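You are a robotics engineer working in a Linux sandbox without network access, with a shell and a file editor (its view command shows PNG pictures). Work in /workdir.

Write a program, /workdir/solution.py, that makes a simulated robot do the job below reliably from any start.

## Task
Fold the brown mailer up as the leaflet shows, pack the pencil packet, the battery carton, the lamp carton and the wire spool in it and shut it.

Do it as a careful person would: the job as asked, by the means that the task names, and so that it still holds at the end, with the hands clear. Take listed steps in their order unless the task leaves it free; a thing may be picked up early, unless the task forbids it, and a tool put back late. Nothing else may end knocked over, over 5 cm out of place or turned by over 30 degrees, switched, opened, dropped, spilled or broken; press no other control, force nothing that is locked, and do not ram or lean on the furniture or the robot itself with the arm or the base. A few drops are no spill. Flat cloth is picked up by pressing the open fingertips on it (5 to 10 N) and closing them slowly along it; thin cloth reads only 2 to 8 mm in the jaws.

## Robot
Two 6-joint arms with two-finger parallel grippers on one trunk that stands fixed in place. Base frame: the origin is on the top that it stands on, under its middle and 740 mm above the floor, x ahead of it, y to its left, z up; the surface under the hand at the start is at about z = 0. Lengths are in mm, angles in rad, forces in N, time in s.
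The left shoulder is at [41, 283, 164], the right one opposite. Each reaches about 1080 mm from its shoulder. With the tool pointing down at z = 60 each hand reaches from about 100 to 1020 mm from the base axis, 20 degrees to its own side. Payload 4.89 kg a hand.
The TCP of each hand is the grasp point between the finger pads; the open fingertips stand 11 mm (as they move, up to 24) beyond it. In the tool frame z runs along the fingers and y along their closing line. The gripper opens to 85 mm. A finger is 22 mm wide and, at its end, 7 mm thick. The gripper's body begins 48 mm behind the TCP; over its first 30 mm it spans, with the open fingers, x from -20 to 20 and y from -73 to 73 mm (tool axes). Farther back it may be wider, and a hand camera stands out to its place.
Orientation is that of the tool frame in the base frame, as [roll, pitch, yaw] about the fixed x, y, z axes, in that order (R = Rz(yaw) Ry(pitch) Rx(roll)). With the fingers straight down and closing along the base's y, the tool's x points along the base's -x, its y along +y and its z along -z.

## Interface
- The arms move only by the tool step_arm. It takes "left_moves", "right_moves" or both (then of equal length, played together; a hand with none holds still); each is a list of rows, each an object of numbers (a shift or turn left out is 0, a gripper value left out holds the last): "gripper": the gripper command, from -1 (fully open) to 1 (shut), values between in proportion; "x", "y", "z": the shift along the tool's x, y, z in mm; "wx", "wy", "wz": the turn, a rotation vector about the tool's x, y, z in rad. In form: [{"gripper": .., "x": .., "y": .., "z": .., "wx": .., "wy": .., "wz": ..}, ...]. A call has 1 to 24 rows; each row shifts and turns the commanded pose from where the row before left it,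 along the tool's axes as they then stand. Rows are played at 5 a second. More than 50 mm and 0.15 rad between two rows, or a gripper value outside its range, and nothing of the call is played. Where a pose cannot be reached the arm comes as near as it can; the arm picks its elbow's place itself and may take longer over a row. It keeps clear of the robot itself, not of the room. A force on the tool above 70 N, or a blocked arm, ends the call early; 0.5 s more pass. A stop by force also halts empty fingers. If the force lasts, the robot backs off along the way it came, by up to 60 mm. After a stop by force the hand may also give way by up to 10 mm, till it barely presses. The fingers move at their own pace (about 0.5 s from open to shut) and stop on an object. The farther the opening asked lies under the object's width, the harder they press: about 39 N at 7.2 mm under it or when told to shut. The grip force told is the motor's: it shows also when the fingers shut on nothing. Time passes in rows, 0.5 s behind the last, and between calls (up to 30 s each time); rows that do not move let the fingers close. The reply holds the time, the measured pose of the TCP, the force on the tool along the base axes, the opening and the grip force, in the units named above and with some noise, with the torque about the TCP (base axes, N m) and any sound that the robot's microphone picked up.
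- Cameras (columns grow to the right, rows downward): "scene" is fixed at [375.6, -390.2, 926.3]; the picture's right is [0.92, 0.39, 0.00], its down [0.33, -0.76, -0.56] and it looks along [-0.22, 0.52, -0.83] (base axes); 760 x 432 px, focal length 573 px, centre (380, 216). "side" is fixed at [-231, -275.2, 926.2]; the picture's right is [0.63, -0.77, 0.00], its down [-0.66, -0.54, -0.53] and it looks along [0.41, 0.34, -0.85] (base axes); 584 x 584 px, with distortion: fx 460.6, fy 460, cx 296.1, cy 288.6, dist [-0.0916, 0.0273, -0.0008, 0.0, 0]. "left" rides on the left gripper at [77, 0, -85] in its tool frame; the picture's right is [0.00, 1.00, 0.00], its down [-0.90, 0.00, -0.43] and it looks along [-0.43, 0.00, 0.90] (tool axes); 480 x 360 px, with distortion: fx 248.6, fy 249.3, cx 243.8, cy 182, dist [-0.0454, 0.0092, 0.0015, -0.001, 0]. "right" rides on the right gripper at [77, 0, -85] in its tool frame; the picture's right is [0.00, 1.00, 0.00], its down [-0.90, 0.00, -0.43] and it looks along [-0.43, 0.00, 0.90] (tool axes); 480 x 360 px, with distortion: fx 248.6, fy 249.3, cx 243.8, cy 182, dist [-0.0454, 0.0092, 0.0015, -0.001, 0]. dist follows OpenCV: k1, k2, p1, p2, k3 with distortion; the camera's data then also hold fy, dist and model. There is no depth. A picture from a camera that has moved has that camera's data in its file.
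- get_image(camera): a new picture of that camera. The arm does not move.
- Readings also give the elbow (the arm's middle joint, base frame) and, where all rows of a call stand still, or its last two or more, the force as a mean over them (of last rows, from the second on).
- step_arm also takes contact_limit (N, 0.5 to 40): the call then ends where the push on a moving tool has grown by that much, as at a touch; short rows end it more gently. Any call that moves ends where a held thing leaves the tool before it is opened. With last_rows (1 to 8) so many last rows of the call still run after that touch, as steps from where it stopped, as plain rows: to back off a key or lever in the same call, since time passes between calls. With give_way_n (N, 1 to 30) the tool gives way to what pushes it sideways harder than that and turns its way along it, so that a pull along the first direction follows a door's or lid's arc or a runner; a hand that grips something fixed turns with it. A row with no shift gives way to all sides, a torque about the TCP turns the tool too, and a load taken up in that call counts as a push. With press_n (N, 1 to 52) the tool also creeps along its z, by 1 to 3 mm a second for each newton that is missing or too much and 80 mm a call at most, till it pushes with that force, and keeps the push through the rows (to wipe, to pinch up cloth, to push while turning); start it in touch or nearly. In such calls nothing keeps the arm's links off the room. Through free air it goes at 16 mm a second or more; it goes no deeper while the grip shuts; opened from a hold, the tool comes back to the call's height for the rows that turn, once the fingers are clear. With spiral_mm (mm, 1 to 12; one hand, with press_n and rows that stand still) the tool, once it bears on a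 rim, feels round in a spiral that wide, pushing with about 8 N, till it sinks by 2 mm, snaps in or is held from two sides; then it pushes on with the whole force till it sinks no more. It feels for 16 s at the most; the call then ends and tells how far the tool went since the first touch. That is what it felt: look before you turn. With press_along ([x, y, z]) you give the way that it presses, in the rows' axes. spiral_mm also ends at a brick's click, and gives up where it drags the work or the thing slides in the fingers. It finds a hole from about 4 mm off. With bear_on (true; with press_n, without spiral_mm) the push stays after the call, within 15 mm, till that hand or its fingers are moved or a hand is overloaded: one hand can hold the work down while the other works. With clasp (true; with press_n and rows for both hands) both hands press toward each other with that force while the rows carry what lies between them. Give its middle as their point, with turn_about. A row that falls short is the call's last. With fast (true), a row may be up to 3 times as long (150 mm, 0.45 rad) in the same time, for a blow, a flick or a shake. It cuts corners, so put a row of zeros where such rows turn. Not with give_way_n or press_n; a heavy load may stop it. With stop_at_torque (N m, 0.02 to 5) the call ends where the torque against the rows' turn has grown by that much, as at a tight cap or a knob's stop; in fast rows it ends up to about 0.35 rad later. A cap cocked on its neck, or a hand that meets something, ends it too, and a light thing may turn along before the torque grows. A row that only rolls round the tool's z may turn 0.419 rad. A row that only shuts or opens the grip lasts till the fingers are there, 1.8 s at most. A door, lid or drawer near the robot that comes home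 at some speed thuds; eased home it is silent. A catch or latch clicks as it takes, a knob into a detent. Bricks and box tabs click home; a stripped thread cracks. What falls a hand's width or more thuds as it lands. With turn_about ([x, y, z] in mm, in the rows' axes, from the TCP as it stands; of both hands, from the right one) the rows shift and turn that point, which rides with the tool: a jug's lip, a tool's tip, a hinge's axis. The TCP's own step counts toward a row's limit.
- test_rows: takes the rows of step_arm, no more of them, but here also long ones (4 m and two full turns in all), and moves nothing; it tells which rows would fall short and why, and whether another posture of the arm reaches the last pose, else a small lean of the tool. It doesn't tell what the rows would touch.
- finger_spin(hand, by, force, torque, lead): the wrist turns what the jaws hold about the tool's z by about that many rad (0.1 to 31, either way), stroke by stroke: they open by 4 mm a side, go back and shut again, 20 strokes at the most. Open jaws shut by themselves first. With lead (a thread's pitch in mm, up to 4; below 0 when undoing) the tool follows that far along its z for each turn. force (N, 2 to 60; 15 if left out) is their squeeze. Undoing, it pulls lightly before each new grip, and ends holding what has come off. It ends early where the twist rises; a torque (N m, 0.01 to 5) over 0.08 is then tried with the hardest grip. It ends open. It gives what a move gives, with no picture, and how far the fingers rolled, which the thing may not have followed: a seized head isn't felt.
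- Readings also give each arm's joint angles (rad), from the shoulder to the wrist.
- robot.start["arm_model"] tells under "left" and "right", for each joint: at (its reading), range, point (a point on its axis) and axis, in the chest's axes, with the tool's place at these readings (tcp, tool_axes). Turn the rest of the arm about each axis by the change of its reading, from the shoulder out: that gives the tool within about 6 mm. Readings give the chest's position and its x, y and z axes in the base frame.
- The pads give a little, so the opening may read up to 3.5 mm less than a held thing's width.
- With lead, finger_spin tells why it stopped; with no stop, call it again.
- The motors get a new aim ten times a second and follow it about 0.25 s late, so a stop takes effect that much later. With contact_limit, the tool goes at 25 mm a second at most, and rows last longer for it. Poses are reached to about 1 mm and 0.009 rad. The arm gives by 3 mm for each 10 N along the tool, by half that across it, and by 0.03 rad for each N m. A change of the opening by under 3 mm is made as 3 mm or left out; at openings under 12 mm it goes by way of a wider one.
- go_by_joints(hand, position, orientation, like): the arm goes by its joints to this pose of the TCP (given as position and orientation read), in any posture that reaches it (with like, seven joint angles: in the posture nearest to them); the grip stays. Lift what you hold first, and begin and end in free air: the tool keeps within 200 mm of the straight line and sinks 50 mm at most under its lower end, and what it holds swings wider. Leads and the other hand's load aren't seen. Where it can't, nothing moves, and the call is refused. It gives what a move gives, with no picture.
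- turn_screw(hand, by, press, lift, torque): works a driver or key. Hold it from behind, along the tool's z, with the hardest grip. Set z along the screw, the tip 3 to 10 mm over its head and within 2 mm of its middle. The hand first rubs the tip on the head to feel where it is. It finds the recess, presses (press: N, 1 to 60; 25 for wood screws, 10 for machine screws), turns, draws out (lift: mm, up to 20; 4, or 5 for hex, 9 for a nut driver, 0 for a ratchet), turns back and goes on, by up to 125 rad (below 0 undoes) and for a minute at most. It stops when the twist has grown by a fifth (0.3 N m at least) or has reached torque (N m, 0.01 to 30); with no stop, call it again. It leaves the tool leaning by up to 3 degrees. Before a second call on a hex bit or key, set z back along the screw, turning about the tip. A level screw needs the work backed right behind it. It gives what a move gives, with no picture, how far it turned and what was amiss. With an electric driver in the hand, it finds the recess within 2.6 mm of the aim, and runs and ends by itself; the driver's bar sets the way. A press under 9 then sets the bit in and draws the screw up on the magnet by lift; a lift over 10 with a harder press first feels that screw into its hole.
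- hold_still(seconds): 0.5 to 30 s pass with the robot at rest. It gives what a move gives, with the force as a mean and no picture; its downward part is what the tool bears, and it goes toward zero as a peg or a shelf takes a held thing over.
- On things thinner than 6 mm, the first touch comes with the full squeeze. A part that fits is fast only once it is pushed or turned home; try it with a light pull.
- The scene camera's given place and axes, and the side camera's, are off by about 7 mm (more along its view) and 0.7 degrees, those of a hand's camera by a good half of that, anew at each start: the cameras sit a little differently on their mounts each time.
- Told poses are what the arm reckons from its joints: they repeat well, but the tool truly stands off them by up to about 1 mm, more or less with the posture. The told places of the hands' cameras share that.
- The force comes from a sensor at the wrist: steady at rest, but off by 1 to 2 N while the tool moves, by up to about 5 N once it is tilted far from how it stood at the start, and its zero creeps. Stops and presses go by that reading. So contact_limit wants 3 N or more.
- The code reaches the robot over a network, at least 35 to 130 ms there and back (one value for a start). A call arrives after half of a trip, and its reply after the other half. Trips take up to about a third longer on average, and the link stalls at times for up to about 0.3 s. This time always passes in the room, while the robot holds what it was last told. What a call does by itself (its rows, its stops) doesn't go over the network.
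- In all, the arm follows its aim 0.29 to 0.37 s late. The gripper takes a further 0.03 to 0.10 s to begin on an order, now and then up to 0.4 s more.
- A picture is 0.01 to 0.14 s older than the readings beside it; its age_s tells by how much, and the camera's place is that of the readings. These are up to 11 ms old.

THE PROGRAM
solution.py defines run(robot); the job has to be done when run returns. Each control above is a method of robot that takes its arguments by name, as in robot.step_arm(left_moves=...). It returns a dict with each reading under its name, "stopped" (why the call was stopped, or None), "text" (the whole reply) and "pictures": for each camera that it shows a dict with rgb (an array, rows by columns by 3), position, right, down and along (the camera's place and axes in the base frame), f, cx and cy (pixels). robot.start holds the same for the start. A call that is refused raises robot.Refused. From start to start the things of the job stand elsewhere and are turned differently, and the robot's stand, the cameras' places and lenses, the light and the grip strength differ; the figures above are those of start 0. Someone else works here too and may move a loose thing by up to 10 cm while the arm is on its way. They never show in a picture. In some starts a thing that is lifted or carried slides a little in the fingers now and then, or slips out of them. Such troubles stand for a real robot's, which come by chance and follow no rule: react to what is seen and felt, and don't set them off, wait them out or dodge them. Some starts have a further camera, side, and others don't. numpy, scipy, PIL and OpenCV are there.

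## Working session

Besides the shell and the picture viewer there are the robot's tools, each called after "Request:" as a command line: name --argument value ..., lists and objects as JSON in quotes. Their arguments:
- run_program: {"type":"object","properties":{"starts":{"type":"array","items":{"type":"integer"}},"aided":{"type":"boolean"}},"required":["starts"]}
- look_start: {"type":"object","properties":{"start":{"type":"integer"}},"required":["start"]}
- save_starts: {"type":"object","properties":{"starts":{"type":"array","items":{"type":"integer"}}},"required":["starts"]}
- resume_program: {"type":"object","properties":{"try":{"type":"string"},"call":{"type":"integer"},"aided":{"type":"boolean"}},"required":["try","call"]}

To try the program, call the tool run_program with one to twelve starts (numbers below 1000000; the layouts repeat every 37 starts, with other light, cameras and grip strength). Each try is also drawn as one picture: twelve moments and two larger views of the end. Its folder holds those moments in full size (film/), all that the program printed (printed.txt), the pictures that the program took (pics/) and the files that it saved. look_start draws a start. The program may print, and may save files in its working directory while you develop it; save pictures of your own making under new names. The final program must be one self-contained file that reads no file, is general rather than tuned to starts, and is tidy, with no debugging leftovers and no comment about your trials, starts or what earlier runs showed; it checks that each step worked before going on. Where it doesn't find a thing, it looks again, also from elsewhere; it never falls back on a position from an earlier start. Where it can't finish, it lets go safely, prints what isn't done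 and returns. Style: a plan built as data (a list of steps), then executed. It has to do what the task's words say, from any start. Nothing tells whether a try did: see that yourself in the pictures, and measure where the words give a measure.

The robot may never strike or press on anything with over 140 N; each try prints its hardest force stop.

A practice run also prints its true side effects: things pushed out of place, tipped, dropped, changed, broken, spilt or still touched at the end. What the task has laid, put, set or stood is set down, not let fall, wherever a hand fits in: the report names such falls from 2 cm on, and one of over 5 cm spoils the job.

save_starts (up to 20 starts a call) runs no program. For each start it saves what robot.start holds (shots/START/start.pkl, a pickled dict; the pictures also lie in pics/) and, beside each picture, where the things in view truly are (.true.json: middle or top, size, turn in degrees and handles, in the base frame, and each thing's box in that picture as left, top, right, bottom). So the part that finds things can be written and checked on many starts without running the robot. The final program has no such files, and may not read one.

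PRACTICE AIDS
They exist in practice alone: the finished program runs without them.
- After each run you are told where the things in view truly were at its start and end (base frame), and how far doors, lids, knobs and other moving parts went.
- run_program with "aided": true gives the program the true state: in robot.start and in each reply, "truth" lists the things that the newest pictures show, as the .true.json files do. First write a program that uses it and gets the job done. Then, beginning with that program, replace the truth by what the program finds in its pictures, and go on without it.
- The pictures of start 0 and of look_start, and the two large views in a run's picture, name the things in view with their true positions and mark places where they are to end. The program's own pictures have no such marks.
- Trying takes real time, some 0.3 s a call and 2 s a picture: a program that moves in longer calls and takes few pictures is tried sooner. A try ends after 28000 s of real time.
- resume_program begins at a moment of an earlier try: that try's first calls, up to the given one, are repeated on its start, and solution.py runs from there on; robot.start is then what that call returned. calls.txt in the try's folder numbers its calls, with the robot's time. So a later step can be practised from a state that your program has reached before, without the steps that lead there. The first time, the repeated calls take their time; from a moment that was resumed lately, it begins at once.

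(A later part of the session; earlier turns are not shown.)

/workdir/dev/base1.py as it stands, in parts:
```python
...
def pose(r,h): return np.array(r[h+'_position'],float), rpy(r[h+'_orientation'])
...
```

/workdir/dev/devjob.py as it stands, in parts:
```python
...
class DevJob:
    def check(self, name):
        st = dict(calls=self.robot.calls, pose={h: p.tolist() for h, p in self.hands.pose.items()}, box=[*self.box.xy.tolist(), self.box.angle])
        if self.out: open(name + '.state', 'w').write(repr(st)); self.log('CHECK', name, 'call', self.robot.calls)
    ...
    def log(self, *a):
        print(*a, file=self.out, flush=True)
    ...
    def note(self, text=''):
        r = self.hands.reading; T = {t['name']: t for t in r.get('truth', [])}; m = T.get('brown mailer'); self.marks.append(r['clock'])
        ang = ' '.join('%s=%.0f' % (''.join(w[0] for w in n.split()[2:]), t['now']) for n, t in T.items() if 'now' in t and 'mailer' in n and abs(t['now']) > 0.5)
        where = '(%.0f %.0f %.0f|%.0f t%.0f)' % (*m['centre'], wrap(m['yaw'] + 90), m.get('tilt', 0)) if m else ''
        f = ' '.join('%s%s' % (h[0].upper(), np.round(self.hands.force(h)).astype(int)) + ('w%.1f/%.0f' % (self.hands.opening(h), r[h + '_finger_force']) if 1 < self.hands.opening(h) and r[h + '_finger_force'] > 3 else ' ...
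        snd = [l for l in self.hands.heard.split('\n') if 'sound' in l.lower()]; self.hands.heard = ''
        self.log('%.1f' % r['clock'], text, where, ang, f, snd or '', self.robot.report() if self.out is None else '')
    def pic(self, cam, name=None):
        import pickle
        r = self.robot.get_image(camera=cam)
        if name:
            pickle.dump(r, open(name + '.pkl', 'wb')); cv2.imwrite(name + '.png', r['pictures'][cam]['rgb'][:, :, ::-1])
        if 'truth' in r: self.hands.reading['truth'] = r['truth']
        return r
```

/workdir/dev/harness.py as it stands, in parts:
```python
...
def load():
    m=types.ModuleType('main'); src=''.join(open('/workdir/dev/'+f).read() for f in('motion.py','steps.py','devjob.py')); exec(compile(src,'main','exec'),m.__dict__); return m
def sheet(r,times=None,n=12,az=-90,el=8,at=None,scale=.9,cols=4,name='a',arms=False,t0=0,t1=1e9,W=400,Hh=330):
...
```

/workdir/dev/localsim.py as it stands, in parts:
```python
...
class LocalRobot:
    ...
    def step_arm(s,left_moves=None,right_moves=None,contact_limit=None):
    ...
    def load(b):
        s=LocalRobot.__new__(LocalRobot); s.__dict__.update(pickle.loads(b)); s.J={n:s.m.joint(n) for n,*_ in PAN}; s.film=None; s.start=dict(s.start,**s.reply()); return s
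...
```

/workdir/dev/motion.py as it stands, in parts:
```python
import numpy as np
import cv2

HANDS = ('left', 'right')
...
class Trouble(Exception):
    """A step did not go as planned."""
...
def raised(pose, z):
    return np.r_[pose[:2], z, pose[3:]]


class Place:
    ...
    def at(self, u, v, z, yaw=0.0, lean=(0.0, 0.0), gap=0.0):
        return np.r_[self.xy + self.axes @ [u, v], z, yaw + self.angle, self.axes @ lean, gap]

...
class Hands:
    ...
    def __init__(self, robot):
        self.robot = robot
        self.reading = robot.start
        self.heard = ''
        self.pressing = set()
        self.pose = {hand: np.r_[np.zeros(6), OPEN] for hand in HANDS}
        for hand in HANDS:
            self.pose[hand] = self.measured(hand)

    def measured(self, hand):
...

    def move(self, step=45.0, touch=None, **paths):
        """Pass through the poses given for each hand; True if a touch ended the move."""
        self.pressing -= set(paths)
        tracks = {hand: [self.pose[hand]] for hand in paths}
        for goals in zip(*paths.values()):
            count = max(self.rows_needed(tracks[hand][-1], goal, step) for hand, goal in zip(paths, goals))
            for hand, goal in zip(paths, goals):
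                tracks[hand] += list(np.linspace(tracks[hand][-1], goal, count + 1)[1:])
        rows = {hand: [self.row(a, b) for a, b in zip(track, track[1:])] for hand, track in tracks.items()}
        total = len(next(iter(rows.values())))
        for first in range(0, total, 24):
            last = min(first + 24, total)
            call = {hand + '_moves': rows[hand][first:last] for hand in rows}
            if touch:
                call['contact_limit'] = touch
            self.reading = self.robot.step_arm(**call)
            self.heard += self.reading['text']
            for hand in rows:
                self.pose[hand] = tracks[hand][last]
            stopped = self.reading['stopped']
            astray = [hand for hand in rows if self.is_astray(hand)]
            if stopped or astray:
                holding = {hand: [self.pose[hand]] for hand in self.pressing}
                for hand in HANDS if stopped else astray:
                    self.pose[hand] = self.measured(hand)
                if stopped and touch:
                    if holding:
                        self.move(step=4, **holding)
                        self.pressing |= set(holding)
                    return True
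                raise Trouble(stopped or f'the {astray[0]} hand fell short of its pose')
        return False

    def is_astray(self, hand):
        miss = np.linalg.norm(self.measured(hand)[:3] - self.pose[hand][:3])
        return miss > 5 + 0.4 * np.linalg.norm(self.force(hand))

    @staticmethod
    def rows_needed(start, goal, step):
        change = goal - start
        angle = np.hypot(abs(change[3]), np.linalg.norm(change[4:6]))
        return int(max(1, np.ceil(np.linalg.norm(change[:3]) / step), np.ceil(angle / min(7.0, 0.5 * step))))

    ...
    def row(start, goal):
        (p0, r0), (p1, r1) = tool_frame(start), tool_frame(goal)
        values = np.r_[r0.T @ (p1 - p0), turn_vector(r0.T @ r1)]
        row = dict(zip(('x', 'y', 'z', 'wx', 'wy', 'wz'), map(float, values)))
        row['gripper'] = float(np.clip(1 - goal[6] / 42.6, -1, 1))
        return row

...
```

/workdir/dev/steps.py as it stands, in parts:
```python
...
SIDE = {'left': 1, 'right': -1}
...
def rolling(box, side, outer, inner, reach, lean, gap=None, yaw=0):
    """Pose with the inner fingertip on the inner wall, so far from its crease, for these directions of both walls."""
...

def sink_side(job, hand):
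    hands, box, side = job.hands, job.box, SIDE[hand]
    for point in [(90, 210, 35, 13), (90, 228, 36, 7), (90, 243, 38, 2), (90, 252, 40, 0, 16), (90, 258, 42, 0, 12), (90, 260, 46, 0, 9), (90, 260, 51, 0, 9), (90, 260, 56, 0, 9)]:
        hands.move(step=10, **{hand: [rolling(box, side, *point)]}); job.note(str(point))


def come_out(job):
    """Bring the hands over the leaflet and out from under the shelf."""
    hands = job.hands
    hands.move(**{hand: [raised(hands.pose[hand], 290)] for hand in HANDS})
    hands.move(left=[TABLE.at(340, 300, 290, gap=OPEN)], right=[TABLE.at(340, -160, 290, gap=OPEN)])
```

```bash
cd /workdir; dev/L
```

```text
114.3 held (262 193 2|-14 t0) bw=74 lbe=-8 l=-13 rbe=-8 L[ 7  0 34] R[1 0 0]  
122.2 bite 4.2 shift 2.7 (262 193 2|-14 t0) bw=74 lbe=-8 l=-13 rbe=-8 L[ 6 -1 34] R[-12   4   3]  
124.0 rubbed (262 193 2|-14 t0) bw=74 fw=21 lbe=-8 l=-13 rbe=-8 L[ 7 -1 34] R[-12   4   0]  
126.0 rubbed (262 193 2|-14 t0) bw=74 fw=54 lbe=-8 l=-13 rbe=-8 L[ 7 -1 34] R[-7  2  3]  
129.4 wall pushed (262 193 2|-14 t0) rfe=-28 bw=74 fw=148 rbe=-8 lbe=-8 lfe=-28 l=-13 L[ 7 -1 34] R[-12  -2  24]  
135.4 wall left (262 193 2|-14 t0) bw=74 fw=76 rfe=-16 lbe=-8 l=-13 lfe=-16 rbe=-8 L[ 6 -1 34] R[1 0 0]  
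CHECK front call 69
153.2 ear pushed (260 193 2|-14 t0) rfe=163 fw=72 bw=73 lbe=-8 lfe=-16 rbe=-8 L[-1  0 31] R[ 2 -1 -1]  
156.6 ear left (260 193 2|-14 t0) bw=73 fw=72 lbe=-8 lfe=-16 rfe=83 l=-13 L[-1  0 30] R[ 1 -1  0]  
167.2 ear pushed (260 193 2|-14 t0) rbe=160 bw=71 fw=72 rfe=83 lbe=-8 lfe=-16 L[-1  0 30] R[ 0 -1  0]  
170.6 ear left (260 193 2|-14 t0) bw=68 fw=72 lbe=-8 lfe=-16 rbe=82 rfe=83 L[-1  0 30] R[ 0 -1  0]  
CHECK rears call 82
184.7 ear pushed (260 193 2|-14 t0) lfe=161 rwt=1 rfe=83 rbe=82 fw=73 bw=68 L[0 1 0] R[ 0 -1 28]  
187.9 ear left (260 193 2|-14 t0) rwt=1 rbe=82 rfe=83 lfe=82 lbe=-8 L[-1  1  0] R[ 0 -1 29]  
199.5 ear pushed (260 194 2|-14 t0) lbe=161 rwt=1 rbe=82 rfe=83 bw=71 lfe=82 L[0 1 1] R[ 0 -1 28]  
202.9 ear left (260 194 2|-14 t0) rwt=1 rbe=82 rfe=83 lbe=82 lfe=82 L[0 1 0] R[ 0 -1 28]  
CHECK ears call 100
222.6 bite 1.7 shift 0.3 (259 193 2|-14 t0) lbe=82 lfe=82 rwt=1 bw=68 fw=70 l=-12 L[ 0  1 30] R[ -1 -10   2]  
224.3 rubbed (259 193 2|-14 t0) riw=12 lbe=82 lfe=82 rwt=11 bw=68 fw=70 rfe=83 L[-1  1 30] R[ -1 -10   2]  
225.9 rubbed (259 193 2|-14 t0) riw=32 lbe=82 lfe=82 bw=68 rwt=13 fw=70 rfe=83 L[ 0  1 30] R[ -2 -10   6]  
225.9 side lifted 0.3 (259 193 2|-14 t0) riw=32 lbe=82 lfe=82 bw=68 rwt=13 fw=70 rfe=83 L[ 0  1 30] R[ -2 -10   6]  
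227.3 (0, 52, 58, 12, 0, 90) (259 193 2|-14 t0) riw=40 lbe=82 lfe=82 bw=68 fw=70 rwt=12 rfe=83 L[ 0  1 30] R[-1 -4  2]  
228.5 (0, 58, 48, 22, 0, 90) (259 193 2|-14 t0) riw=34 lbe=82 rwt=10 lfe=82 bw=68 fw=70 row=10 rfe=83 L[ 0  1 30] R[ 1 -3  0]  
229.7 (0, 64, 36, 28, 0, 90) (259 193 2|-14 t0) riw=33 rwt=10 lbe=82 lfe=82 bw=68 fw=70 row=12 rfe=83 rbe=81 L[ 0  1 30] R[ 1 -3  0]  
230.9 (0, 68, 26, 28, 0, 90) (259 193 2|-14 t0) riw=45 rwt=14 lbe=82 lfe=82 row=4 bw=68 fw=70 rfe=83 rbe=81 L[-1  1 30] R[ 0 -4  1]  
232.3 (15, 83, 25, 28, 0, 90) (259 193 2|-14 t0) riw=35 rwt=10 lbe=82 lfe=82 row=22 bw=68 fw=70 rfe=83 rbe=81 L[ 0  1 30] R[ 1 -5 -1]  
233.7 (30, 98, 24, 28, 0, 90) (259 193 2|-14 t0) riw=27 rwt=6 lbe=82 lfe=82 row=41 bw=68 fw=70 rfe=83 rbe=81 L[ 0  1 30] R[ 2 -3 -1]  
236.3 (42, 110, 24, 28, 0, 45) (259 193 2|-14 t0) riw=26 rwt=5 lbe=82 lfe=82 row=53 bw=68 fw=70 rfe=83 rbe=81 L[ 0  1 30] R[ 0 -3 -1]  
238.9 (55, 121, 24, 28, 0) (259 193 2|-14 t0) riw=25 rwt=5 lbe=82 lfe=82 row=65 bw=68 rfe=83 fw=70 rbe=81 L[ 0  1 30] R[ 0 -3 -1]  
240.6 (70, 138, 29, 28, 40) (259 193 2|-14 t0) rwt=5 riw=25 lbe=82 lfe=82 row=82 rfe=86 rbe=86 bw=68 fw=70 L[ 0  1 30] R[ 1 -2  1]  
242.6 (82, 154, 33, 28, 42) (259 193 2|-14 t0) rwt=7 riw=28 row=96 lbe=82 lfe=82 rfe=108 rbe=107 bw=68 fw=70 L[ 0  1 30] R[ 1 -3  0]  
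243.8 (90, 170, 33, 27) (259 193 2|-14 t0) rwt=14 riw=39 row=100 lbe=82 lfe=82 rfe=123 rbe=120 bw=67 fw=68 L[ 0  1 30] R[ 0 -4  3]  
245.0 (90, 190, 34, 20) (259 193 2|-14 t0) rwt=36 riw=44 row=101 rfe=124 lbe=82 rbe=122 lfe=82 bw=65 fw=67 L[ 0  1 31] R[-1 -2  4]  
CHECK raised call 122
251.0 landed (259 194 2|-14 t0) rwt=36 riw=42 row=102 lbe=82 lfe=82 rfe=126 rbe=120 fw=66 L[ 0  2 12]w86.4/5 R[ 1 -2  3]  
267.4 drawn (259 194 2|-14 t0) rwt=50 riw=40 row=93 lbe=82 lfe=82 rfe=106 rbe=102 L[0 1 5] R[ 1 -2  2]  
298.2 drawn (259 194 2|-14 t0) rwt=53 riw=39 row=90 lbe=80 lfe=81 rfe=90 rbe=90 L[0 1 5] R[ 1 -2  1]  
310.5 drawn (259 194 2|-14 t0) rwt=53 riw=39 row=90 lbe=79 lfe=80 rfe=90 rbe=90 L[0 1 6] R[ 1 -2  2]  
CHECK square call 127
311.7 (90, 210, 35, 13) (259 194 2|-14 t0) rwt=73 riw=40 row=90 lbe=79 lfe=80 rfe=90 rbe=90 L[1 1 6] R[ 0 -2  2]  
TROUBLE stopped in row 2 (right hand): the held thing left the tool; the commanded pose is now the measured one ["right joints allow a turn about the tool's z of: [1.745, -4.189]", 'stopped in row 2 (right hand): the held thing left the tool; the commanded pose is now the measured one']
313.5 trouble (259 194 2|-14 t0) rwt=94 riw=40 row=89 rfe=90 rbe=90 lbe=79 lfe=80 L[1 0 4] R[1 0 0]  
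```

```bash
cd /workdir; dev/S; tail -12 runs/047*/calls.txt | cut -c1-250
```

```text
00_99s.png
01_111s.png
02_117s.png
03_132s.png
04_147s.png
05_165s.png
06_175s.png
07_198s.png
08_221s.png
09_245s.png
10_267s.png
11_314s.png
118 238.9 s step_arm
119 240.6 s step_arm
120 242.6 s step_arm
121 243.8 s step_arm
122 245.0 s step_arm
123 249.0 s step_arm
124 251.0 s step_arm
125 267.4 s step_arm
126 298.2 s step_arm
127 310.5 s step_arm
128 311.7 s step_arm
129 313.5 s step_arm
```

View /workdir/runs/047_start2/film.png

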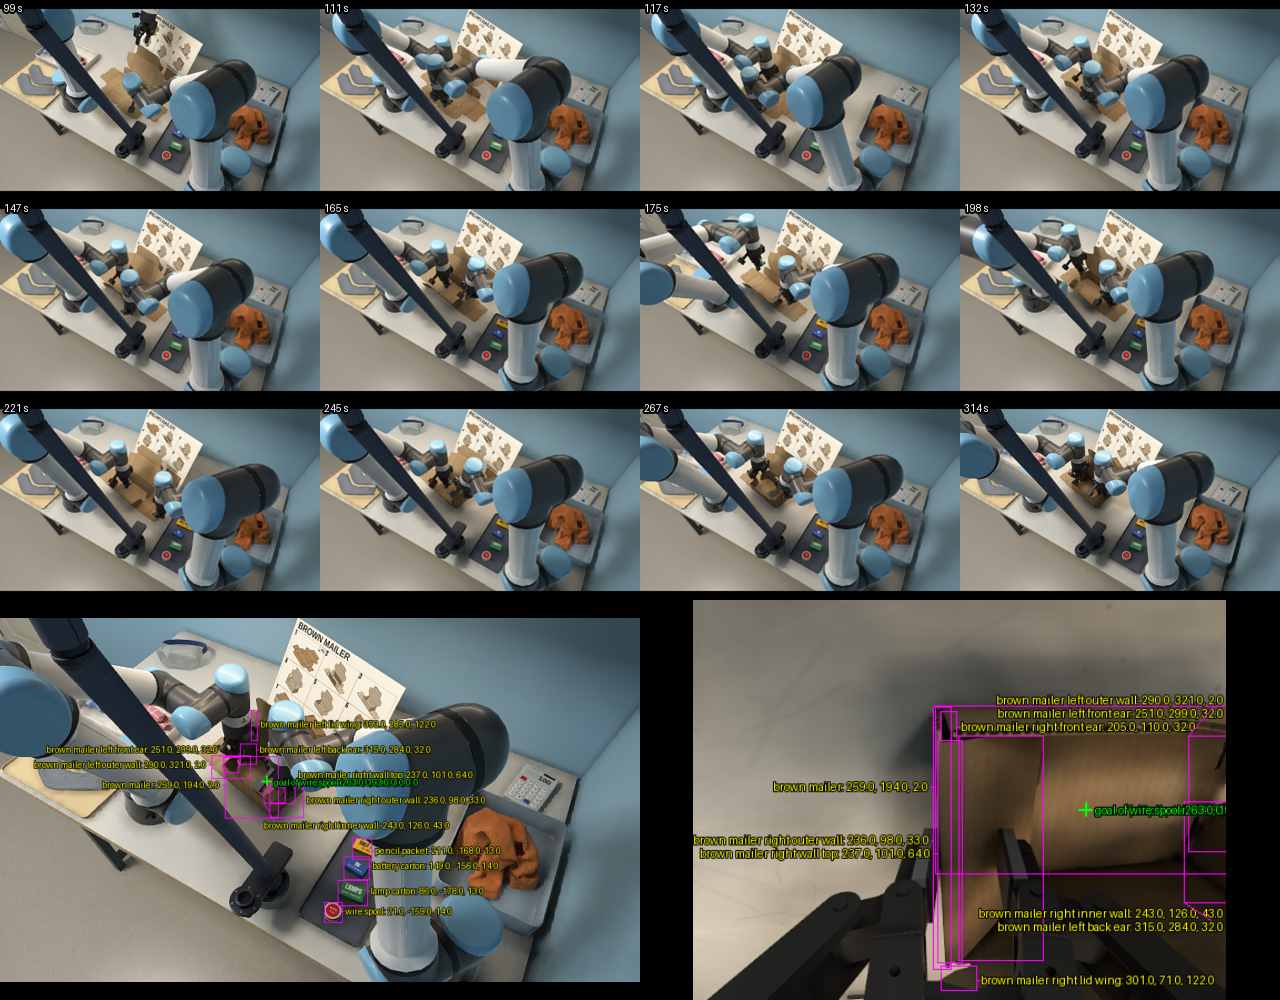

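```bash
cd /workdir/dev; python3 - <<'E'
s=open('motion.py').read()
a=s.index("    def move(self, step=45.0"); b=s.index("    def is_astray")
s=s[:a]+'''    def move(self, step=45.0, touch=None, **paths):
        """Pass through the poses given for each hand; True if a touch ended the move."""
        self.pressing -= set(paths)
        tracks = {hand: [self.pose[hand]] for hand in paths}
        for goals in zip(*paths.values()):
            count = max(self.rows_needed(tracks[hand][-1], goal, step) for hand, goal in zip(paths, goals))
            for hand, goal in zip(paths, goals):
                tracks[hand] += list(np.linspace(tracks[hand][-1], goal, count + 1)[1:])
        rows = {hand: [self.row(a, b) for a, b in zip(track, track[1:])] for hand, track in tracks.items()}
        total = len(next(iter(rows.values())))
        for first in range(0, total, 24):
            last = min(first + 24, total)
            call = {hand + '_moves': rows[hand][first:last] for hand in rows}
            if touch:
                call['contact_limit'] = touch
            self.reading = self.robot.step_arm(**call)
            self.heard += self.reading['text']
            for hand in rows:
                self.pose[hand] = tracks[hand][last]
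            stopped = self.reading['stopped']
            if stopped:
                done = first + int((re.findall(r'row (\\d+)', stopped) or [1])[0])
                for hand in rows:
                    self.pose[hand] = tracks[hand][min(done, total)]
                let_go = 'left the tool' in stopped
                harmless = not self.carrying if let_go else bool(touch)
                self.after_stop(harmless)
                if not harmless:
                    raise Trouble(stopped)
                if not let_go:
                    return True
                return self.move(step, touch, **{hand: track[min(done, total):] for hand, track in tracks.items()})
            for hand in rows:
                if self.is_astray(hand):
                    self.pose[hand] = self.measured(hand)
                    raise Trouble(f'the {hand} hand fell short of its pose')
        return False

    def after_stop(self, press_again):
        """A stop leaves both hands where they are; one that held the work down takes up its push again."""
        holding = {hand: [self.pose[hand]] for hand in self.pressing}
        for hand in HANDS:
            self.pose[hand] = self.measured(hand)
        self.pressing = set()
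        if holding and press_again:
            self.move(step=4, **holding)
            self.pressing = set(holding)

'''+s[b:]
s=s.replace("import numpy as np\nimport cv2","import re\n\nimport cv2\nimport numpy as np").replace("        self.pressing = set()\n        self.pose = {hand","        self.pressing = set()\n        self.carrying = False\n        self.pose = {hand")
open('motion.py','w').write(s)
E
./mk 047 square <<'E'
job.pic('side'); job.pic('right'); hands.pressing={'left'}; job.verbose=40
sink_side(job,'right'); job.check('rolled'); job.log(hands.reading['text'][-600:]); job.pic('right','r1')
E
```

```text
(no output)
```

Request:
resume_program --try "047_start2" --call 127 --aided true

```text
start 2: the program ran to its end; ended at 324 s after 15 calls; force stops 0; side effects: kit box left front ear is still touched; kit box left back ear is still touched; kit box right side is still touched; kit box right inner is still touched; picture: runs/048_start2/film.png
truly, at the start (base frame, mm): brown mailer middle [158.0, 210.0, 2.0], turned -99.0 degrees; pencil packet middle [211.0, -168.0, 13.0], turned -87.0 degrees; brown mailer inside top [162.0, 209.0, 3.0], turned -99.0 degrees; battery carton middle [149.0, -156.0, 14.0], turned -95.0 degrees; lamp carton middle [86.0, -178.0, 13.0], turned -84.0 degrees; wire spool middle [21.0, -159.0, 14.0], turned -90.0 degrees; mailer leaflet middle [551.0, 135.0, 133.0], turned -109.0 degrees; brown mailer tuck flap middle [420.0, 169.0, 2.0], turned to -0.0 degrees (shut 90.0, open 0.0); brown mailer lid middle [335.0, 182.0, 2.0], turned to -0.0 degrees (shut 90.0, open 0.0); brown mailer left lid wing middle [353.0, 291.0, 2.0], turned to 0.0 degrees (shut 90.0, open 0.0); brown mailer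 right lid wing middle [319.0, 73.0, 2.0], turned to 0.0 degrees (shut 90.0, open 0.0); calculator middle [620.0, -475.0, 10.0], turned -102.0 degrees; brown mailer back wall middle [248.0, 196.0, 2.0], turned to -0.0 degrees (shut 90.0, open 0.0); brown mailer left back ear middle [265.0, 316.0, 2.0], turned to 0.0 degrees (shut 90.0, open 0.0); brown mailer right back ear middle [227.0, 76.0, 2.0], turned to 0.0 degrees (shut 90.0, open 0.0); orange t-shirt middle [359.0, -441.0, 39.0], its own corners (two of the hem, then the upper outer ends) [[419.0, -417.0, 5.0], [368.0, -464.0, 5.0], [251.0, -430.0, 5.0], [334.0, -402.0, 5.0]], the middle of its top edge [343.0, -419.0, 80.0], 17% lying open
truly, at the end (base frame, mm): brown mailer middle [259.0, 194.0, 2.0], turned -104.0 degrees; pencil packet middle [211.0, -168.0, 13.0], turned -87.0 degrees; brown mailer inside top [263.0, 193.0, 3.0], turned -104.0 degrees; battery carton middle [149.0, -156.0, 14.0], turned -95.0 degrees; lamp carton middle [86.0, -178.0, 13.0], turned -84.0 degrees; wire spool middle [21.0, -159.0, 14.0], turned -90.0 degrees; brown mailer right wall top middle [237.0, 102.0, 64.0], turned to 95.1 degrees (shut 90.0, open 0.0); brown mailer right inner wall middle [240.0, 115.0, 35.0], turned to 66.3 degrees (shut 90.0, open 0.0); brown mailer right outer wall middle [236.0, 99.0, 33.0], turned to 89.7 degrees (shut 90.0, open 0.0); brown mailer right front ear middle [205.0, 110.0, 31.0], turned to 89.5 degrees (shut 90.0, open 0.0); brown mailer right back ear middle [268.0, 94.0, 31.0], turned to 89.5 degrees (shut 90.0, open 0.0); brown mailer left back ear middle [315.0, 284.0, 31.0], turned to 79.1 degrees (shut 90.0, open 0.0); brown mailer left front ear middle [251.0, 299.0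, 32.0], turned to 80.0 degrees (shut 90.0, open 0.0); brown mailer left outer wall middle [290.0, 321.0, 2.0], turned to 0.0 degrees (shut 90.0, open 0.0); brown mailer left lid wing middle [352.0, 285.0, 122.0], turned to 0.3 degrees (shut 90.0, open 0.0); brown mailer right lid wing middle [300.0, 71.0, 122.0], turned to 0.3 degrees (shut 90.0, open 0.0)
truly, parts that move: brown mailer tuck flap turns from 90 (shut) to 0 (open) degrees: -0 at the start, -0 to 14.5 on the way, 14.5 at the end; brown mailer lid turns from 90 (shut) to 0 (open) degrees: -0 at the start, -12.8 to -0 on the way, -12.3 at the end; brown mailer left lid wing turns from 90 (shut) to 0 (open) degrees: 0 at the start, 0 to 0.4 on the way, 0.3 at the end; brown mailer right lid wing turns from 90 (shut) to 0 (open) degrees: 0 at the start, 0 to 0.4 on the way, 0.3 at the end; brown mailer back wall turns from 90 (shut) to 0 (open) degrees: -0 at the start, -0 to 81 on the way, 65 at the end; brown mailer left back ear turns from 90 (shut) to 0 (open) degrees: 0 at the start, -8 to 160.6 on the way, 79.1 at the end; brown mailer right back ear turns from 90 (shut) to 0 (open) degrees: 0 at the start, -8 to 160.2 on the way, 89.5 at the end; brown mailer right outer wall turns from 90 (shut) to 0 (open) degrees: 0 at the start, -0.1 to 102 on the way, 89.7 at the end
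```

```bash
cd /workdir; dev/L
```

```text
311.9    l[282.2 285.9  45.4][0.8 0.5 0.2] w14.1 r[238.9 112.5  51.5][0.3 1.  0.6] w34.8  (259 194 2|-14 t0) rwt=72 riw=41 row=90 lbe=79 lfe=80 rfe=90 rbe=90 L[1 1 6] R[ 1 -1  2]  
311.9 (90, 210, 35, 13) (259 194 2|-14 t0) rwt=72 riw=41 row=90 lbe=79 lfe=80 rfe=90 rbe=90 L[1 1 6] R[ 1 -1  2]  
314.7    l[282.2 285.9  45.4][ 0.1 -0.1  0.8] w13.5  (259 194 2|-14 t0) rwt=95 riw=39 row=89 rfe=90 rbe=90 lbe=80 lfe=80 L[1 1 5] R[0 0 1]  
315.7    l[282.2 285.9  45.4][ 0.1 -0.1  0.8] w13.5 r[238.2 109.7  44.2][-0.3 -0.1  0.3] w26.7  (259 194 2|-14 t0) rwt=97 riw=39 row=89 rfe=90 rbe=90 lbe=80 lfe=80 L[0 1 5] R[-1  0  2]  
315.7    l[282.2 285.9  45.4][ 0.1 -0.1  0.8] w13.5 r[238.2 109.7  44.2][-0.3 -0.1  0.3] w26.7  (259 194 2|-14 t0) rwt=97 riw=39 row=89 rfe=90 rbe=90 lbe=80 lfe=80 L[0 1 5] R[-1  0  2]  
315.7 (90, 228, 36, 7) (259 194 2|-14 t0) rwt=97 riw=39 row=89 rfe=90 rbe=90 lbe=80 lfe=80 L[0 1 5] R[-1  0  2]  
318.3    l[282.2 285.9  45.4][ 0.4 -0.2  1. ] w14.1  (259 194 2|-14 t0) rwt=99 riw=54 row=90 rbe=90 rfe=90 lbe=79 lfe=80 L[0 1 6] R[1 0 1]  
319.3    l[282.2 285.9  45.4][ 0.4 -0.2  1. ] w14.1 r[237.4 106.5  38.1][0.7 0.8 1.4] w20.4  (259 194 2|-14 t0) rwt=99 riw=56 row=90 rfe=90 rbe=90 lbe=79 lfe=80 L[0 1 6] R[3 1 3]  
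319.3    l[282.2 285.9  45.4][ 0.4 -0.2  1. ] w14.1 r[237.4 106.5  38.1][0.7 0.8 1.4] w20.4  (259 194 2|-14 t0) rwt=99 riw=56 row=90 rfe=90 rbe=90 lbe=79 lfe=80 L[0 1 6] R[3 1 3]  
319.3 (90, 243, 38, 2) (259 194 2|-14 t0) rwt=99 riw=56 row=90 rfe=90 rbe=90 lbe=79 lfe=80 L[0 1 6] R[3 1 3]  
320.3    l[282.2 285.9  45.4][ 0.4 -0.1  1. ] w13.5 r[236.9 104.6  34.1][0.7 1.7 4.7] w18.3  (259 194 2|-14 t0) rwt=99 riw=61 row=90 rfe=90 rbe=90 lbe=79 lfe=80 L[0 1 6] R[ 1  0 12]w18.3/11  
320.3 (90, 252, 40, 0, 16) (259 194 2|-14 t0) rwt=99 riw=61 row=90 rfe=90 rbe=90 lbe=79 lfe=80 L[0 1 6] R[ 1  0 12]w18.3/11  
321.3    l[282.2 285.9  45.4][ 0.4 -0.1  0.9] w13.5 r[236.6 103.   30.9][0.9 2.8 7.8] w18.0  (259 194 2|-14 t0) rwt=98 riw=62 row=90 rfe=90 rbe=90 lbe=79 lfe=80 L[1 1 6] R[ 3  2 18]w18.0/28  
321.3 (90, 258, 42, 0, 12) (259 194 2|-14 t0) rwt=98 riw=62 row=90 rfe=90 rbe=90 lbe=79 lfe=80 L[1 1 6] R[ 3  2 18]w18.0/28  
322.3    l[282.2 285.9  45.4][ 0.3 -0.1  0.9] w13.5 r[236.8 103.8  26.6][ 0.6  1.7 12.1] w17.7  (259 194 2|-14 t0) rwt=98 riw=64 row=89 rfe=90 rbe=90 lbe=79 lfe=80 L[0 1 5] R[-2 -5 30]w17.7/45  
322.3 (90, 260, 46, 0, 9) (259 194 2|-14 t0) rwt=98 riw=64 row=89 rfe=90 rbe=90 lbe=79 lfe=80 L[0 1 5] R[-2 -5 30]w17.7/45  
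323.3    l[282.2 285.9  45.4][ 0.3 -0.1  0.9] w13.5 r[237.  104.6  21.7][ 0.5  0.8 17. ] w17.7  (259 194 2|-14 t0) rwt=98 riw=64 row=89 rfe=90 rbe=90 lbe=79 lfe=80 L[1 1 5] R[ -2 -11  42]w17.7/45  
323.3 (90, 260, 51, 0, 9) (259 194 2|-14 t0) rwt=98 riw=64 row=89 rfe=90 rbe=90 lbe=79 lfe=80 L[1 1 5] R[ -2 -11  42]w17.7/45  
324.3    l[282.2 285.9  45.4][ 0.3 -0.1  0.9] w13.5 r[237.2 105.4  16.7][ 0.4  0.5 22. ] w17.7  (259 194 2|-14 t0) rwt=95 riw=66 row=90 rfe=90 rbe=90 lbe=79 lfe=80 L[1 1 5] R[ -7 -14  55]w17.7/45  
324.3 (90, 260, 56, 0, 9) (259 194 2|-14 t0) rwt=95 riw=66 row=90 rfe=90 rbe=90 lbe=79 lfe=80 L[1 1 5] R[ -7 -14  55]w17.7/45  
CHECK rolled call 141
ft_finger_force: 0.1
left_joint angles: [0.162, -0.403, 0.0, 2.653, 2.262, 1.712, -1.653]
left_elbow: [-106.0, 440.0, 554.9]
right_position: [237.4, 105.6, 62.9]
right_orientation: [3.128, 0.002, 2.901]
right_force: [-7.0, -14.4, 54.9]
right_ft_torque: [0.0, 0.06, 0.0]
right_gripper_width: 17.7
right_finger_force: 44.8
right_joint angles: [1.0, 0.342, 0.0, 1.958, 2.313, 1.567, 1.241]
right_elbow: [131.0, -296.0, 563.9]
right joints allow a turn about the tool's z of: [1.745, -4.189]
chest position: [-0.1, 0.0, 164.0]
chest axes: [[1.0, 0.0, 0.0005], [0.0, 1.0, 0.0002], [-0.0005, -0.0002, 1.0]]
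```

```bash
cd /workdir; ls runs/048*/ runs/048*/pics; python3 -c "
import cv2,glob
a=cv2.imread(glob.glob('runs/048*/r1.png')[0]); a=cv2.resize(a,None,fx=2,fy=2,interpolation=cv2.INTER_CUBIC); a=(255*(a/255.)**0.6).astype('uint8'); cv2.imwrite('tmp/a.png',a)
import pickle
r=pickle.load(open(glob.glob('runs/048*/r1.pkl')[0],'rb'))
for t in r['truth']: print({k:v for k,v in t.items() if k not in('box',)})
"
```

```text
runs/048_start2/:
calls.txt
film
film.png
log.txt
pics
printed.txt
r1.pkl
r1.png
rolled.state
solution.py

runs/048_start2/pics:
167_side.json
167_side.png
168_right.json
168_right.png
182_right.json
182_right.png
{'name': 'brown mailer', 'centre': [259.0, 194.0, 2.0], 'size': [196.0, 118.0, 3.0], 'yaw': -104.0, 'tilt': 0, 'foot_top_z': [0.0, 3.0]}
{'name': 'pencil packet', 'centre': [211.0, -168.0, 13.0], 'size': [94.0, 32.0, 17.0], 'yaw': -87.0, 'tilt': 0, 'foot_top_z': [4.0, 21.0]}
{'name': 'brown mailer inside', 'top': [263.0, 193.0, 3.0], 'size': [152.0, 91.0], 'yaw': -104.0}
{'name': 'battery carton', 'centre': [149.0, -156.0, 14.0], 'size': [53.0, 30.0, 19.0], 'yaw': -95.0, 'tilt': 0, 'foot_top_z': [4.0, 23.0]}
{'name': 'lamp carton', 'centre': [86.0, -178.0, 13.0], 'size': [60.0, 36.0, 18.0], 'yaw': -84.0, 'tilt': 0, 'foot_top_z': [4.0, 22.0]}
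{'name': 'wire spool', 'centre': [21.0, -159.0, 14.0], 'size': [40.0, 40.0, 19.0], 'yaw': -90.0, 'tilt': 0, 'foot_top_z': [4.0, 23.0]}
{'name': 'brown mailer right wall top', 'centre': [237.0, 102.0, 64.0], 'moves': 'turns', 'axis': [-0.97, 0.24, 0.0], 'pivot': [236.0, 98.0, 64.0], 'now': 95.1, 'shut_open': [90.0, 0.0]}
{'name': 'brown mailer right inner wall', 'centre': [240.0, 115.0, 35.0], 'handles': [[242.0, 122.0, 13.0]], 'moves': 'turns', 'axis': [-0.97, 0.24, 0.0], 'pivot': [238.0, 105.0, 64.0], 'now': 66.3, 'shut_open': [90.0, 0.0]}
{'name': 'brown mailer right outer wall', 'centre': [236.0, 99.0, 33.0], 'moves': 'turns', 'axis': [-0.97, 0.24, 0.0], 'pivot': [236.0, 99.0, 1.0], 'now': 89.7, 'shut_open': [90.0, 0.0]}
{'name': 'brown mailer right front ear', 'centre': [205.0, 110.0, 31.0], 'handles': [[225.0, 105.0, 27.0]], 'moves': 'turns', 'axis': [0.01, 0.0, 1.0], 'pivot': [180.0, 116.0, 34.0], 'now': 89.5, 'shut_open': [90.0, 0.0]}
{'name': 'brown mailer right back ear', 'centre': [268.0, 94.0, 31.0], 'handles': [[248.0, 99.0, 27.0]], 'moves': 'turns', 'axis': [0.02, 0.0, -1.0], 'pivot': [294.0, 88.0, 34.0], 'now': 89.5, 'shut_open': [90.0, 0.0]}
{'name': 'brown mailer left back ear', 'centre': [315.0, 284.0, 31.0], 'handles': [[296.0, 292.0, 27.0]], 'moves': 'turns', 'axis': [-0.02, 0.0, 1.0], 'pivot': [339.0, 273.0, 34.0], 'now': 79.1, 'shut_open': [90.0, 0.0]}
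{'name': 'brown mailer left front ear', 'centre': [251.0, 299.0, 32.0], 'handles': [[272.0, 297.0, 27.0]], 'moves': 'turns', 'axis': [-0.01, 0.0, -1.0], 'pivot': [225.0, 300.0, 34.0], 'now': 79.9, 'shut_open': [90.0, 0.0]}
{'name': 'brown mailer left outer wall', 'centre': [290.0, 321.0, 2.0], 'moves': 'turns', 'axis': [0.97, -0.24, 0.0], 'pivot': [283.0, 290.0, 2.0], 'now': 0.0, 'shut_open': [90.0, 0.0]}
{'name': 'brown mailer left lid wing', 'centre': [352.0, 285.0, 122.0], 'handles': [[360.0, 307.0, 134.0]], 'moves': 'turns', 'axis': [0.18, -0.05, 0.98], 'pivot': [347.0, 263.0, 119.0], 'now': 0.3, 'shut_open': [90.0, 0.0]}
{'name': 'brown mailer right lid wing', 'centre': [300.0, 71.0, 122.0], 'handles': [[297.0, 48.0, 133.0]], 'moves': 'turns', 'axis': [-0.18, 0.05, -0.98], 'pivot': [305.0, 94.0, 119.0], 'now': 0.3, 'shut_open': [90.0, 0.0]}
```

View /workdir/tmp/a.png

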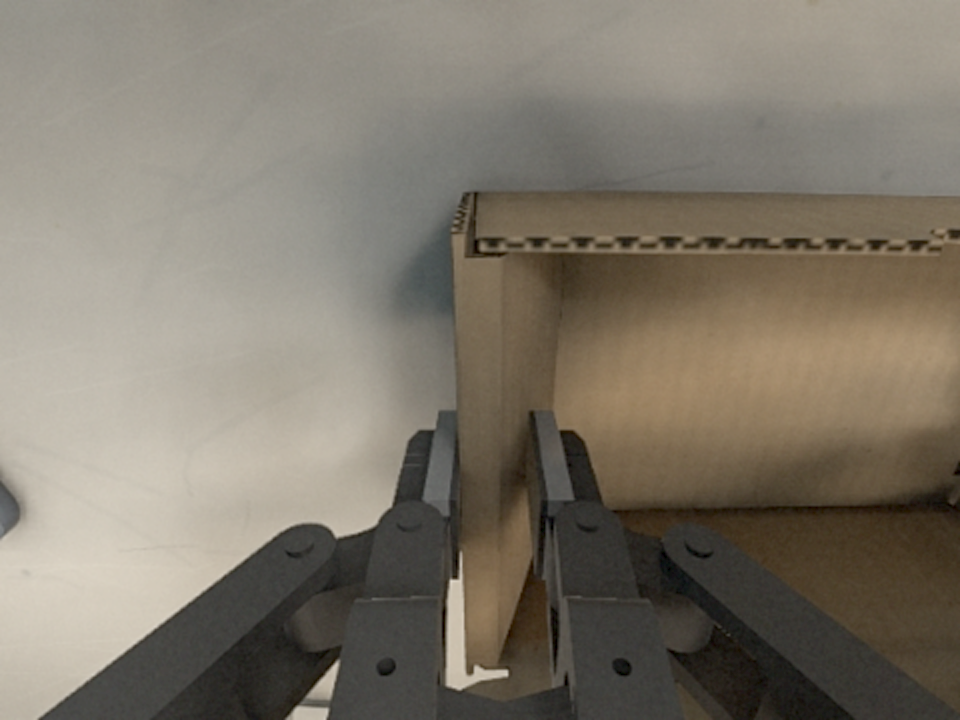

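```bash
cd /workdir/dev; ./mk 048 rolled <<'E'
job.pic('side'); job.pic('right'); hands.pressing={'left'}; job.verbose=40
p=hands.pose['right'].copy()
for z in (30,38,40,42,44,46,43,41,39,37,35):
    hands.move(step=4,right=[raised(p,z)]); job.log([l for l in hands.reading['text'].split('\n') if not l.startswith(('left','right','chest','clock'))])
job.pic('right','r1')
E
```

```text
(no output)
```

Request:
resume_program --try "048_start2" --call 141 --aided true

```text
start 2: the program ran to its end; ended at 336 s after 14 calls; force stops 0; side effects: kit box left front ear is still touched; kit box left back ear is still touched; kit box right side is still touched; kit box right inner is still touched; picture: runs/049_start2/film.png
truly, at the start (base frame, mm): brown mailer middle [158.0, 210.0, 2.0], turned -99.0 degrees; pencil packet middle [211.0, -168.0, 13.0], turned -87.0 degrees; brown mailer inside top [162.0, 209.0, 3.0], turned -99.0 degrees; battery carton middle [149.0, -156.0, 14.0], turned -95.0 degrees; lamp carton middle [86.0, -178.0, 13.0], turned -84.0 degrees; wire spool middle [21.0, -159.0, 14.0], turned -90.0 degrees; mailer leaflet middle [551.0, 135.0, 133.0], turned -109.0 degrees; brown mailer tuck flap middle [420.0, 169.0, 2.0], turned to -0.0 degrees (shut 90.0, open 0.0); brown mailer lid middle [335.0, 182.0, 2.0], turned to -0.0 degrees (shut 90.0, open 0.0); brown mailer left lid wing middle [353.0, 291.0, 2.0], turned to 0.0 degrees (shut 90.0, open 0.0); brown mailer right lid wing middle [319.0, 73.0, 2.0], turned to 0.0 degrees (shut 90.0, open 0.0); calculator middle [620.0, -475.0, 10.0], turned -102.0 degrees; brown mailer back wall middle [248.0, 196.0, 2.0], turned to -0.0 degrees (shut 90.0, open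 0.0); brown mailer left back ear middle [265.0, 316.0, 2.0], turned to 0.0 degrees (shut 90.0, open 0.0); brown mailer right back ear middle [227.0, 76.0, 2.0], turned to 0.0 degrees (shut 90.0, open 0.0); orange t-shirt middle [359.0, -441.0, 39.0], its own corners (two of the hem, then the upper outer ends) [[419.0, -417.0, 5.0], [368.0, -464.0, 5.0], [251.0, -430.0, 5.0], [334.0, -402.0, 5.0]], the middle of its top edge [343.0, -419.0, 80.0], 17% lying open
truly, at the end (base frame, mm): brown mailer middle [259.0, 195.0, 2.0], turned -104.0 degrees; pencil packet middle [211.0, -168.0, 13.0], turned -87.0 degrees; brown mailer inside top [263.0, 194.0, 3.0], turned -104.0 degrees; battery carton middle [149.0, -156.0, 14.0], turned -95.0 degrees; lamp carton middle [86.0, -178.0, 13.0], turned -84.0 degrees; wire spool middle [21.0, -159.0, 14.0], turned -90.0 degrees; brown mailer right wall top middle [236.0, 102.0, 65.0], turned to 86.2 degrees (shut 90.0, open 0.0); brown mailer right inner wall middle [239.0, 113.0, 35.0], turned to 79.5 degrees (shut 90.0, open 0.0); brown mailer right outer wall middle [236.0, 99.0, 33.0], turned to 89.0 degrees (shut 90.0, open 0.0); brown mailer right front ear middle [205.0, 111.0, 31.0], turned to 89.5 degrees (shut 90.0, open 0.0); brown mailer left back ear middle [315.0, 284.0, 31.0], turned to 79.8 degrees (shut 90.0, open 0.0); brown mailer left front ear middle [251.0, 299.0, 31.0], turned to 80.7 degrees (shut 90.0, open 0.0); brown mailer left outer wall middle [291.0, 321.0, 2.0], turned to 0.8 degrees (shut 90.0, open 0.0); brown mailer left lid wing middle [352.0, 286.0, 122.0], turned to 0.3 degrees (shut 90.0, open 0.0); brown mailer right lid wing middle [299.0, 72.0, 122.0], turned to 0.3 degrees (shut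 90.0, open 0.0); brown mailer left wall top middle [299.0, 355.0, 2.0], turned to -0.0 degrees (shut 90.0, open 0.0)
truly, parts that move: brown mailer tuck flap turns from 90 (shut) to 0 (open) degrees: -0 at the start, -0 to -0 on the way, -0 at the end; brown mailer lid turns from 90 (shut) to 0 (open) degrees: -0 at the start, -0 to -0 on the way, -0 at the end; brown mailer left lid wing turns from 90 (shut) to 0 (open) degrees: 0 at the start, 0 to 0.3 on the way, 0.3 at the end; brown mailer right lid wing turns from 90 (shut) to 0 (open) degrees: 0 at the start, 0 to 0.3 on the way, 0.3 at the end; brown mailer back wall turns from 90 (shut) to 0 (open) degrees: -0 at the start, -0 to -0 on the way, -0 at the end; brown mailer left back ear turns from 90 (shut) to 0 (open) degrees: 0 at the start, 0 to 80.7 on the way, 79.8 at the end; brown mailer right back ear turns from 90 (shut) to 0 (open) degrees: 0 at the start, 0 to 90 on the way, 89.5 at the end; brown mailer right wall top turns from 90 (shut) to 0 (open) degrees: 53.1 at the start, 53.1 to 99.1 on the way, 86.2 at the end
```

```bash
cd /workdir; dev/L
```

```text
326.1    l[282.2 285.9  45.4][0.3 0.2 1. ] w13.5 r[237.2 105.4  30. ][0.5 0.3 8.6] w17.7  (259 194 2|-14 t0) rwt=95 riw=66 row=89 rfe=90 lbe=79 lfe=80 L[1 1 5] R[ 1 -7 23]w17.7/45  
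[]
327.3    l[282.2 285.9  45.4][0.4 0.2 0.9] w13.5 r[237.2 105.4  38. ][0.3 0.1 0.6] w17.7  (259 194 2|-14 t0) rwt=96 riw=66 row=89 rfe=90 lbe=79 lfe=80 L[0 1 5] R[ 1 -3  3]w17.7/45  
[]
328.3    l[282.2 285.9  45.4][0.3 0.2 0.9] w13.5 r[237.2 105.4  40. ][0.1 0.3 0. ] w17.1  (259 194 2|-14 t0) rwt=95 riw=68 row=89 rfe=90 lbe=80 lfe=80 L[1 1 5] R[0 0 1]w17.1/44  
[]
329.3    l[282.2 285.9  45.4][0.3 0.2 0.8] w13.5 r[237.2 105.4  42. ][ 0.2  0.4 -0.1] w16.8  (259 194 3|-14 t1) rwt=92 riw=71 row=89 rfe=90 lbe=80 lfe=81 low=1 L[0 1 5] R[0 0 0]w16.8/45  
[]
330.3    l[282.2 285.9  45.4][0.2 0.2 0.8] w13.5 r[237.2 105.4  44. ][ 0.1  0.5 -0.8] w16.8  (259 194 4|-14 t1) rwt=91 riw=73 row=89 rfe=90 lbe=80 lfe=81 low=1 L[1 1 5] R[0 0 1]w16.8/44  
[]
331.2    l[282.2 285.9  45.4][0.2 0.2 0.8] w13.5 r[237.2 105.4  46. ][ 0.3  0.8 -0.3] w15.9  (259 194 5|-14 t2) rwt=88 riw=77 row=89 rfe=90 lbe=81 lfe=82 low=2 L[0 1 5] R[1 0 0]w15.9/44  
[]
332.2    l[282.2 285.9  45.4][0.3 0.  0.8] w13.5 r[237.2 105.4  43. ][-0.4  0.6  0.8] w15.9  (259 195 4|-14 t1) rwt=88 riw=78 row=89 rfe=90 lbe=80 lfe=81 low=2 L[0 0 5] R[ 1 -2  2]w15.9/45  
[]
333.2    l[282.2 285.9  45.4][0.3 0.  0.8] w13.5 r[237.2 105.4  41. ][-0.5  0.1  0.4] w15.9  (259 195 3|-14 t1) rwt=87 riw=78 row=89 rfe=90 lbe=80 lfe=81 low=1 L[0 0 5] R[ 0 -4  3]w15.9/45  
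[]
334.2    l[282.2 285.9  45.4][0.3 0.  0.9] w13.5 r[237.2 105.4  39. ][-0.1  0.3  0.8] w15.9  (259 195 2|-14 t0) rwt=87 riw=79 row=89 rfe=90 lbe=80 lfe=81 low=1 L[1 0 5] R[ 0 -2  3]w15.9/45  
[]
335.2    l[282.2 285.9  45.4][0.3 0.  0.9] w13.5 r[237.2 105.4  37. ][-0.2  0.2  2.3] w15.9  (259 195 2|-14 t0) rwt=87 riw=79 row=89 rfe=90 lbe=80 lfe=81 low=1 L[1 1 5] R[-1 -3  8]w15.9/45  
[]
336.2    l[282.2 285.9  45.4][0.3 0.  0.9] w13.5 r[237.2 105.4  35. ][-0.2  0.2  4.3] w15.9  (259 195 2|-14 t0) rwt=86 riw=80 row=89 rfe=90 lbe=80 lfe=81 low=1 L[1 0 5] R[-1 -4 11]w15.9/45  
[]
```

```bash
cd /workdir/dev; python3 - <<'E'
s=open('steps.py').read()
a=s.index("def sink_side"); b=s.index("def come_out")
s=s[:a]+'''def sink_side(job, hand):
    hands, box, side = job.hands, job.box, SIDE[hand]
    hands.move(step=10, **{hand: [rolling(box, side, 90, *point) for point in ((210, 38, 13), (222, 44, 7), (232, 49, 3), (240, 52, 0))]})
    job.note('low')
    for gap in (31, 26, 21, 17, 13, 7, 0):
        hands.move(step=10, **{hand: [box.at(0, side * (99.7 - max(gap, 10.5) / 2), 15, gap=gap)]}); job.note(str(gap))


'''+s[b:]
open('steps.py','w').write(s)
s=open('devjob.py').read()
s=s.replace("if 'sound' in l.lower()]","if any(w in l.lower() for w in ('sound', 'click', 'heard', 'thud'))]")
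open('devjob.py','w').write(s)
E
./mk 047 square <<'E'
job.pic('side'); job.pic('right'); hands.pressing={'left'}
sink_side(job,'right'); job.check('rolled')
p=hands.pose['right'].copy()
hands.move(step=4,right=[np.r_[p[:6],20]]); job.note('open'); job.log([l for l in hands.reading['text'].split('\n') if not l.startswith(('left','right','chest','clock'))])
job.pic('right','r1')
E
```

```text
(no output)
```

Request:
resume_program --try "047_start2" --call 127 --aided true

```text
start 2: the program ran to its end; ended at 329 s after 12 calls; force stops 0; side effects: none; picture: runs/050_start2/film.png
truly, at the start (base frame, mm): brown mailer middle [158.0, 210.0, 2.0], turned -99.0 degrees; pencil packet middle [211.0, -168.0, 13.0], turned -87.0 degrees; brown mailer inside top [162.0, 209.0, 3.0], turned -99.0 degrees; battery carton middle [149.0, -156.0, 14.0], turned -95.0 degrees; lamp carton middle [86.0, -178.0, 13.0], turned -84.0 degrees; wire spool middle [21.0, -159.0, 14.0], turned -90.0 degrees; mailer leaflet middle [551.0, 135.0, 133.0], turned -109.0 degrees; brown mailer tuck flap middle [420.0, 169.0, 2.0], turned to -0.0 degrees (shut 90.0, open 0.0); brown mailer lid middle [335.0, 182.0, 2.0], turned to -0.0 degrees (shut 90.0, open 0.0); brown mailer left lid wing middle [353.0, 291.0, 2.0], turned to 0.0 degrees (shut 90.0, open 0.0); brown mailer right lid wing middle [319.0, 73.0, 2.0], turned to 0.0 degrees (shut 90.0, open 0.0); calculator middle [620.0, -475.0, 10.0], turned -102.0 degrees; brown mailer back wall middle [248.0, 196.0, 2.0], turned to -0.0 degrees (shut 90.0, open 0.0); brown mailer left back ear middle [265.0, 316.0, 2.0], turned to 0.0 degrees (shut 90.0, open 0.0); brown mailer right back ear middle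 [227.0, 76.0, 2.0], turned to 0.0 degrees (shut 90.0, open 0.0); orange t-shirt middle [359.0, -441.0, 39.0], its own corners (two of the hem, then the upper outer ends) [[419.0, -417.0, 5.0], [368.0, -464.0, 5.0], [251.0, -430.0, 5.0], [334.0, -402.0, 5.0]], the middle of its top edge [343.0, -419.0, 80.0], 17% lying open
truly, at the end (base frame, mm): brown mailer middle [260.0, 193.0, 2.0], turned -104.0 degrees; pencil packet middle [211.0, -168.0, 13.0], turned -87.0 degrees; brown mailer inside top [264.0, 192.0, 3.0], turned -104.0 degrees; battery carton middle [149.0, -156.0, 14.0], turned -95.0 degrees; lamp carton middle [86.0, -178.0, 13.0], turned -84.0 degrees; wire spool middle [21.0, -159.0, 14.0], turned -90.0 degrees; brown mailer right inner wall middle [238.0, 105.0, 35.0], turned to 103.9 degrees (shut 90.0, open 0.0); brown mailer right outer wall middle [236.0, 98.0, 33.0], turned to 89.7 degrees (shut 90.0, open 0.0); brown mailer right wall top middle [237.0, 101.0, 65.0], turned to 75.3 degrees (shut 90.0, open 0.0); brown mailer right back ear middle [270.0, 93.0, 33.0], turned to 89.5 degrees (shut 90.0, open 0.0); brown mailer right front ear middle [201.0, 110.0, 35.0], turned to 89.5 degrees (shut 90.0, open 0.0); brown mailer left front ear middle [249.0, 301.0, 35.0], turned to 74.6 degrees (shut 90.0, open 0.0); brown mailer left back ear middle [319.0, 284.0, 33.0], turned to 73.9 degrees (shut 90.0, open 0.0); brown mailer left outer wall middle [292.0, 319.0, 2.0], turned to 0.1 degrees (shut 90.0, open 0.0); brown mailer left lid wing middle [360.0, 282.0, 121.0], turned to 0.3 degrees (shut 90.0, open 0.0); brown mailer left wall top middle [301.0, 353.0, 2.0], turned to -0.1 degrees (shut 90.0, open 0.0)
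truly, parts that move: brown mailer tuck flap turns from 90 (shut) to 0 (open) degrees: -0 at the start, -0 to -0 on the way, -0 at the end; brown mailer lid turns from 90 (shut) to 0 (open) degrees: -0 at the start, -0 to -0 on the way, -0 at the end; brown mailer left lid wing turns from 90 (shut) to 0 (open) degrees: 0 at the start, 0 to 0.3 on the way, 0.3 at the end; brown mailer right lid wing turns from 90 (shut) to 0 (open) degrees: 0 at the start, 0 to 0.3 on the way, 0.3 at the end; brown mailer back wall turns from 90 (shut) to 0 (open) degrees: -0 at the start, -0 to -0 on the way, -0 at the end; brown mailer left back ear turns from 90 (shut) to 0 (open) degrees: 0 at the start, 0 to 79.1 on the way, 73.9 at the end; brown mailer right back ear turns from 90 (shut) to 0 (open) degrees: 0 at the start, 0 to 90 on the way, 89.5 at the end; brown mailer right wall top turns from 90 (shut) to 0 (open) degrees: 53.1 at the start, 53.1 to 98.9 on the way, 75.3 at the end
```

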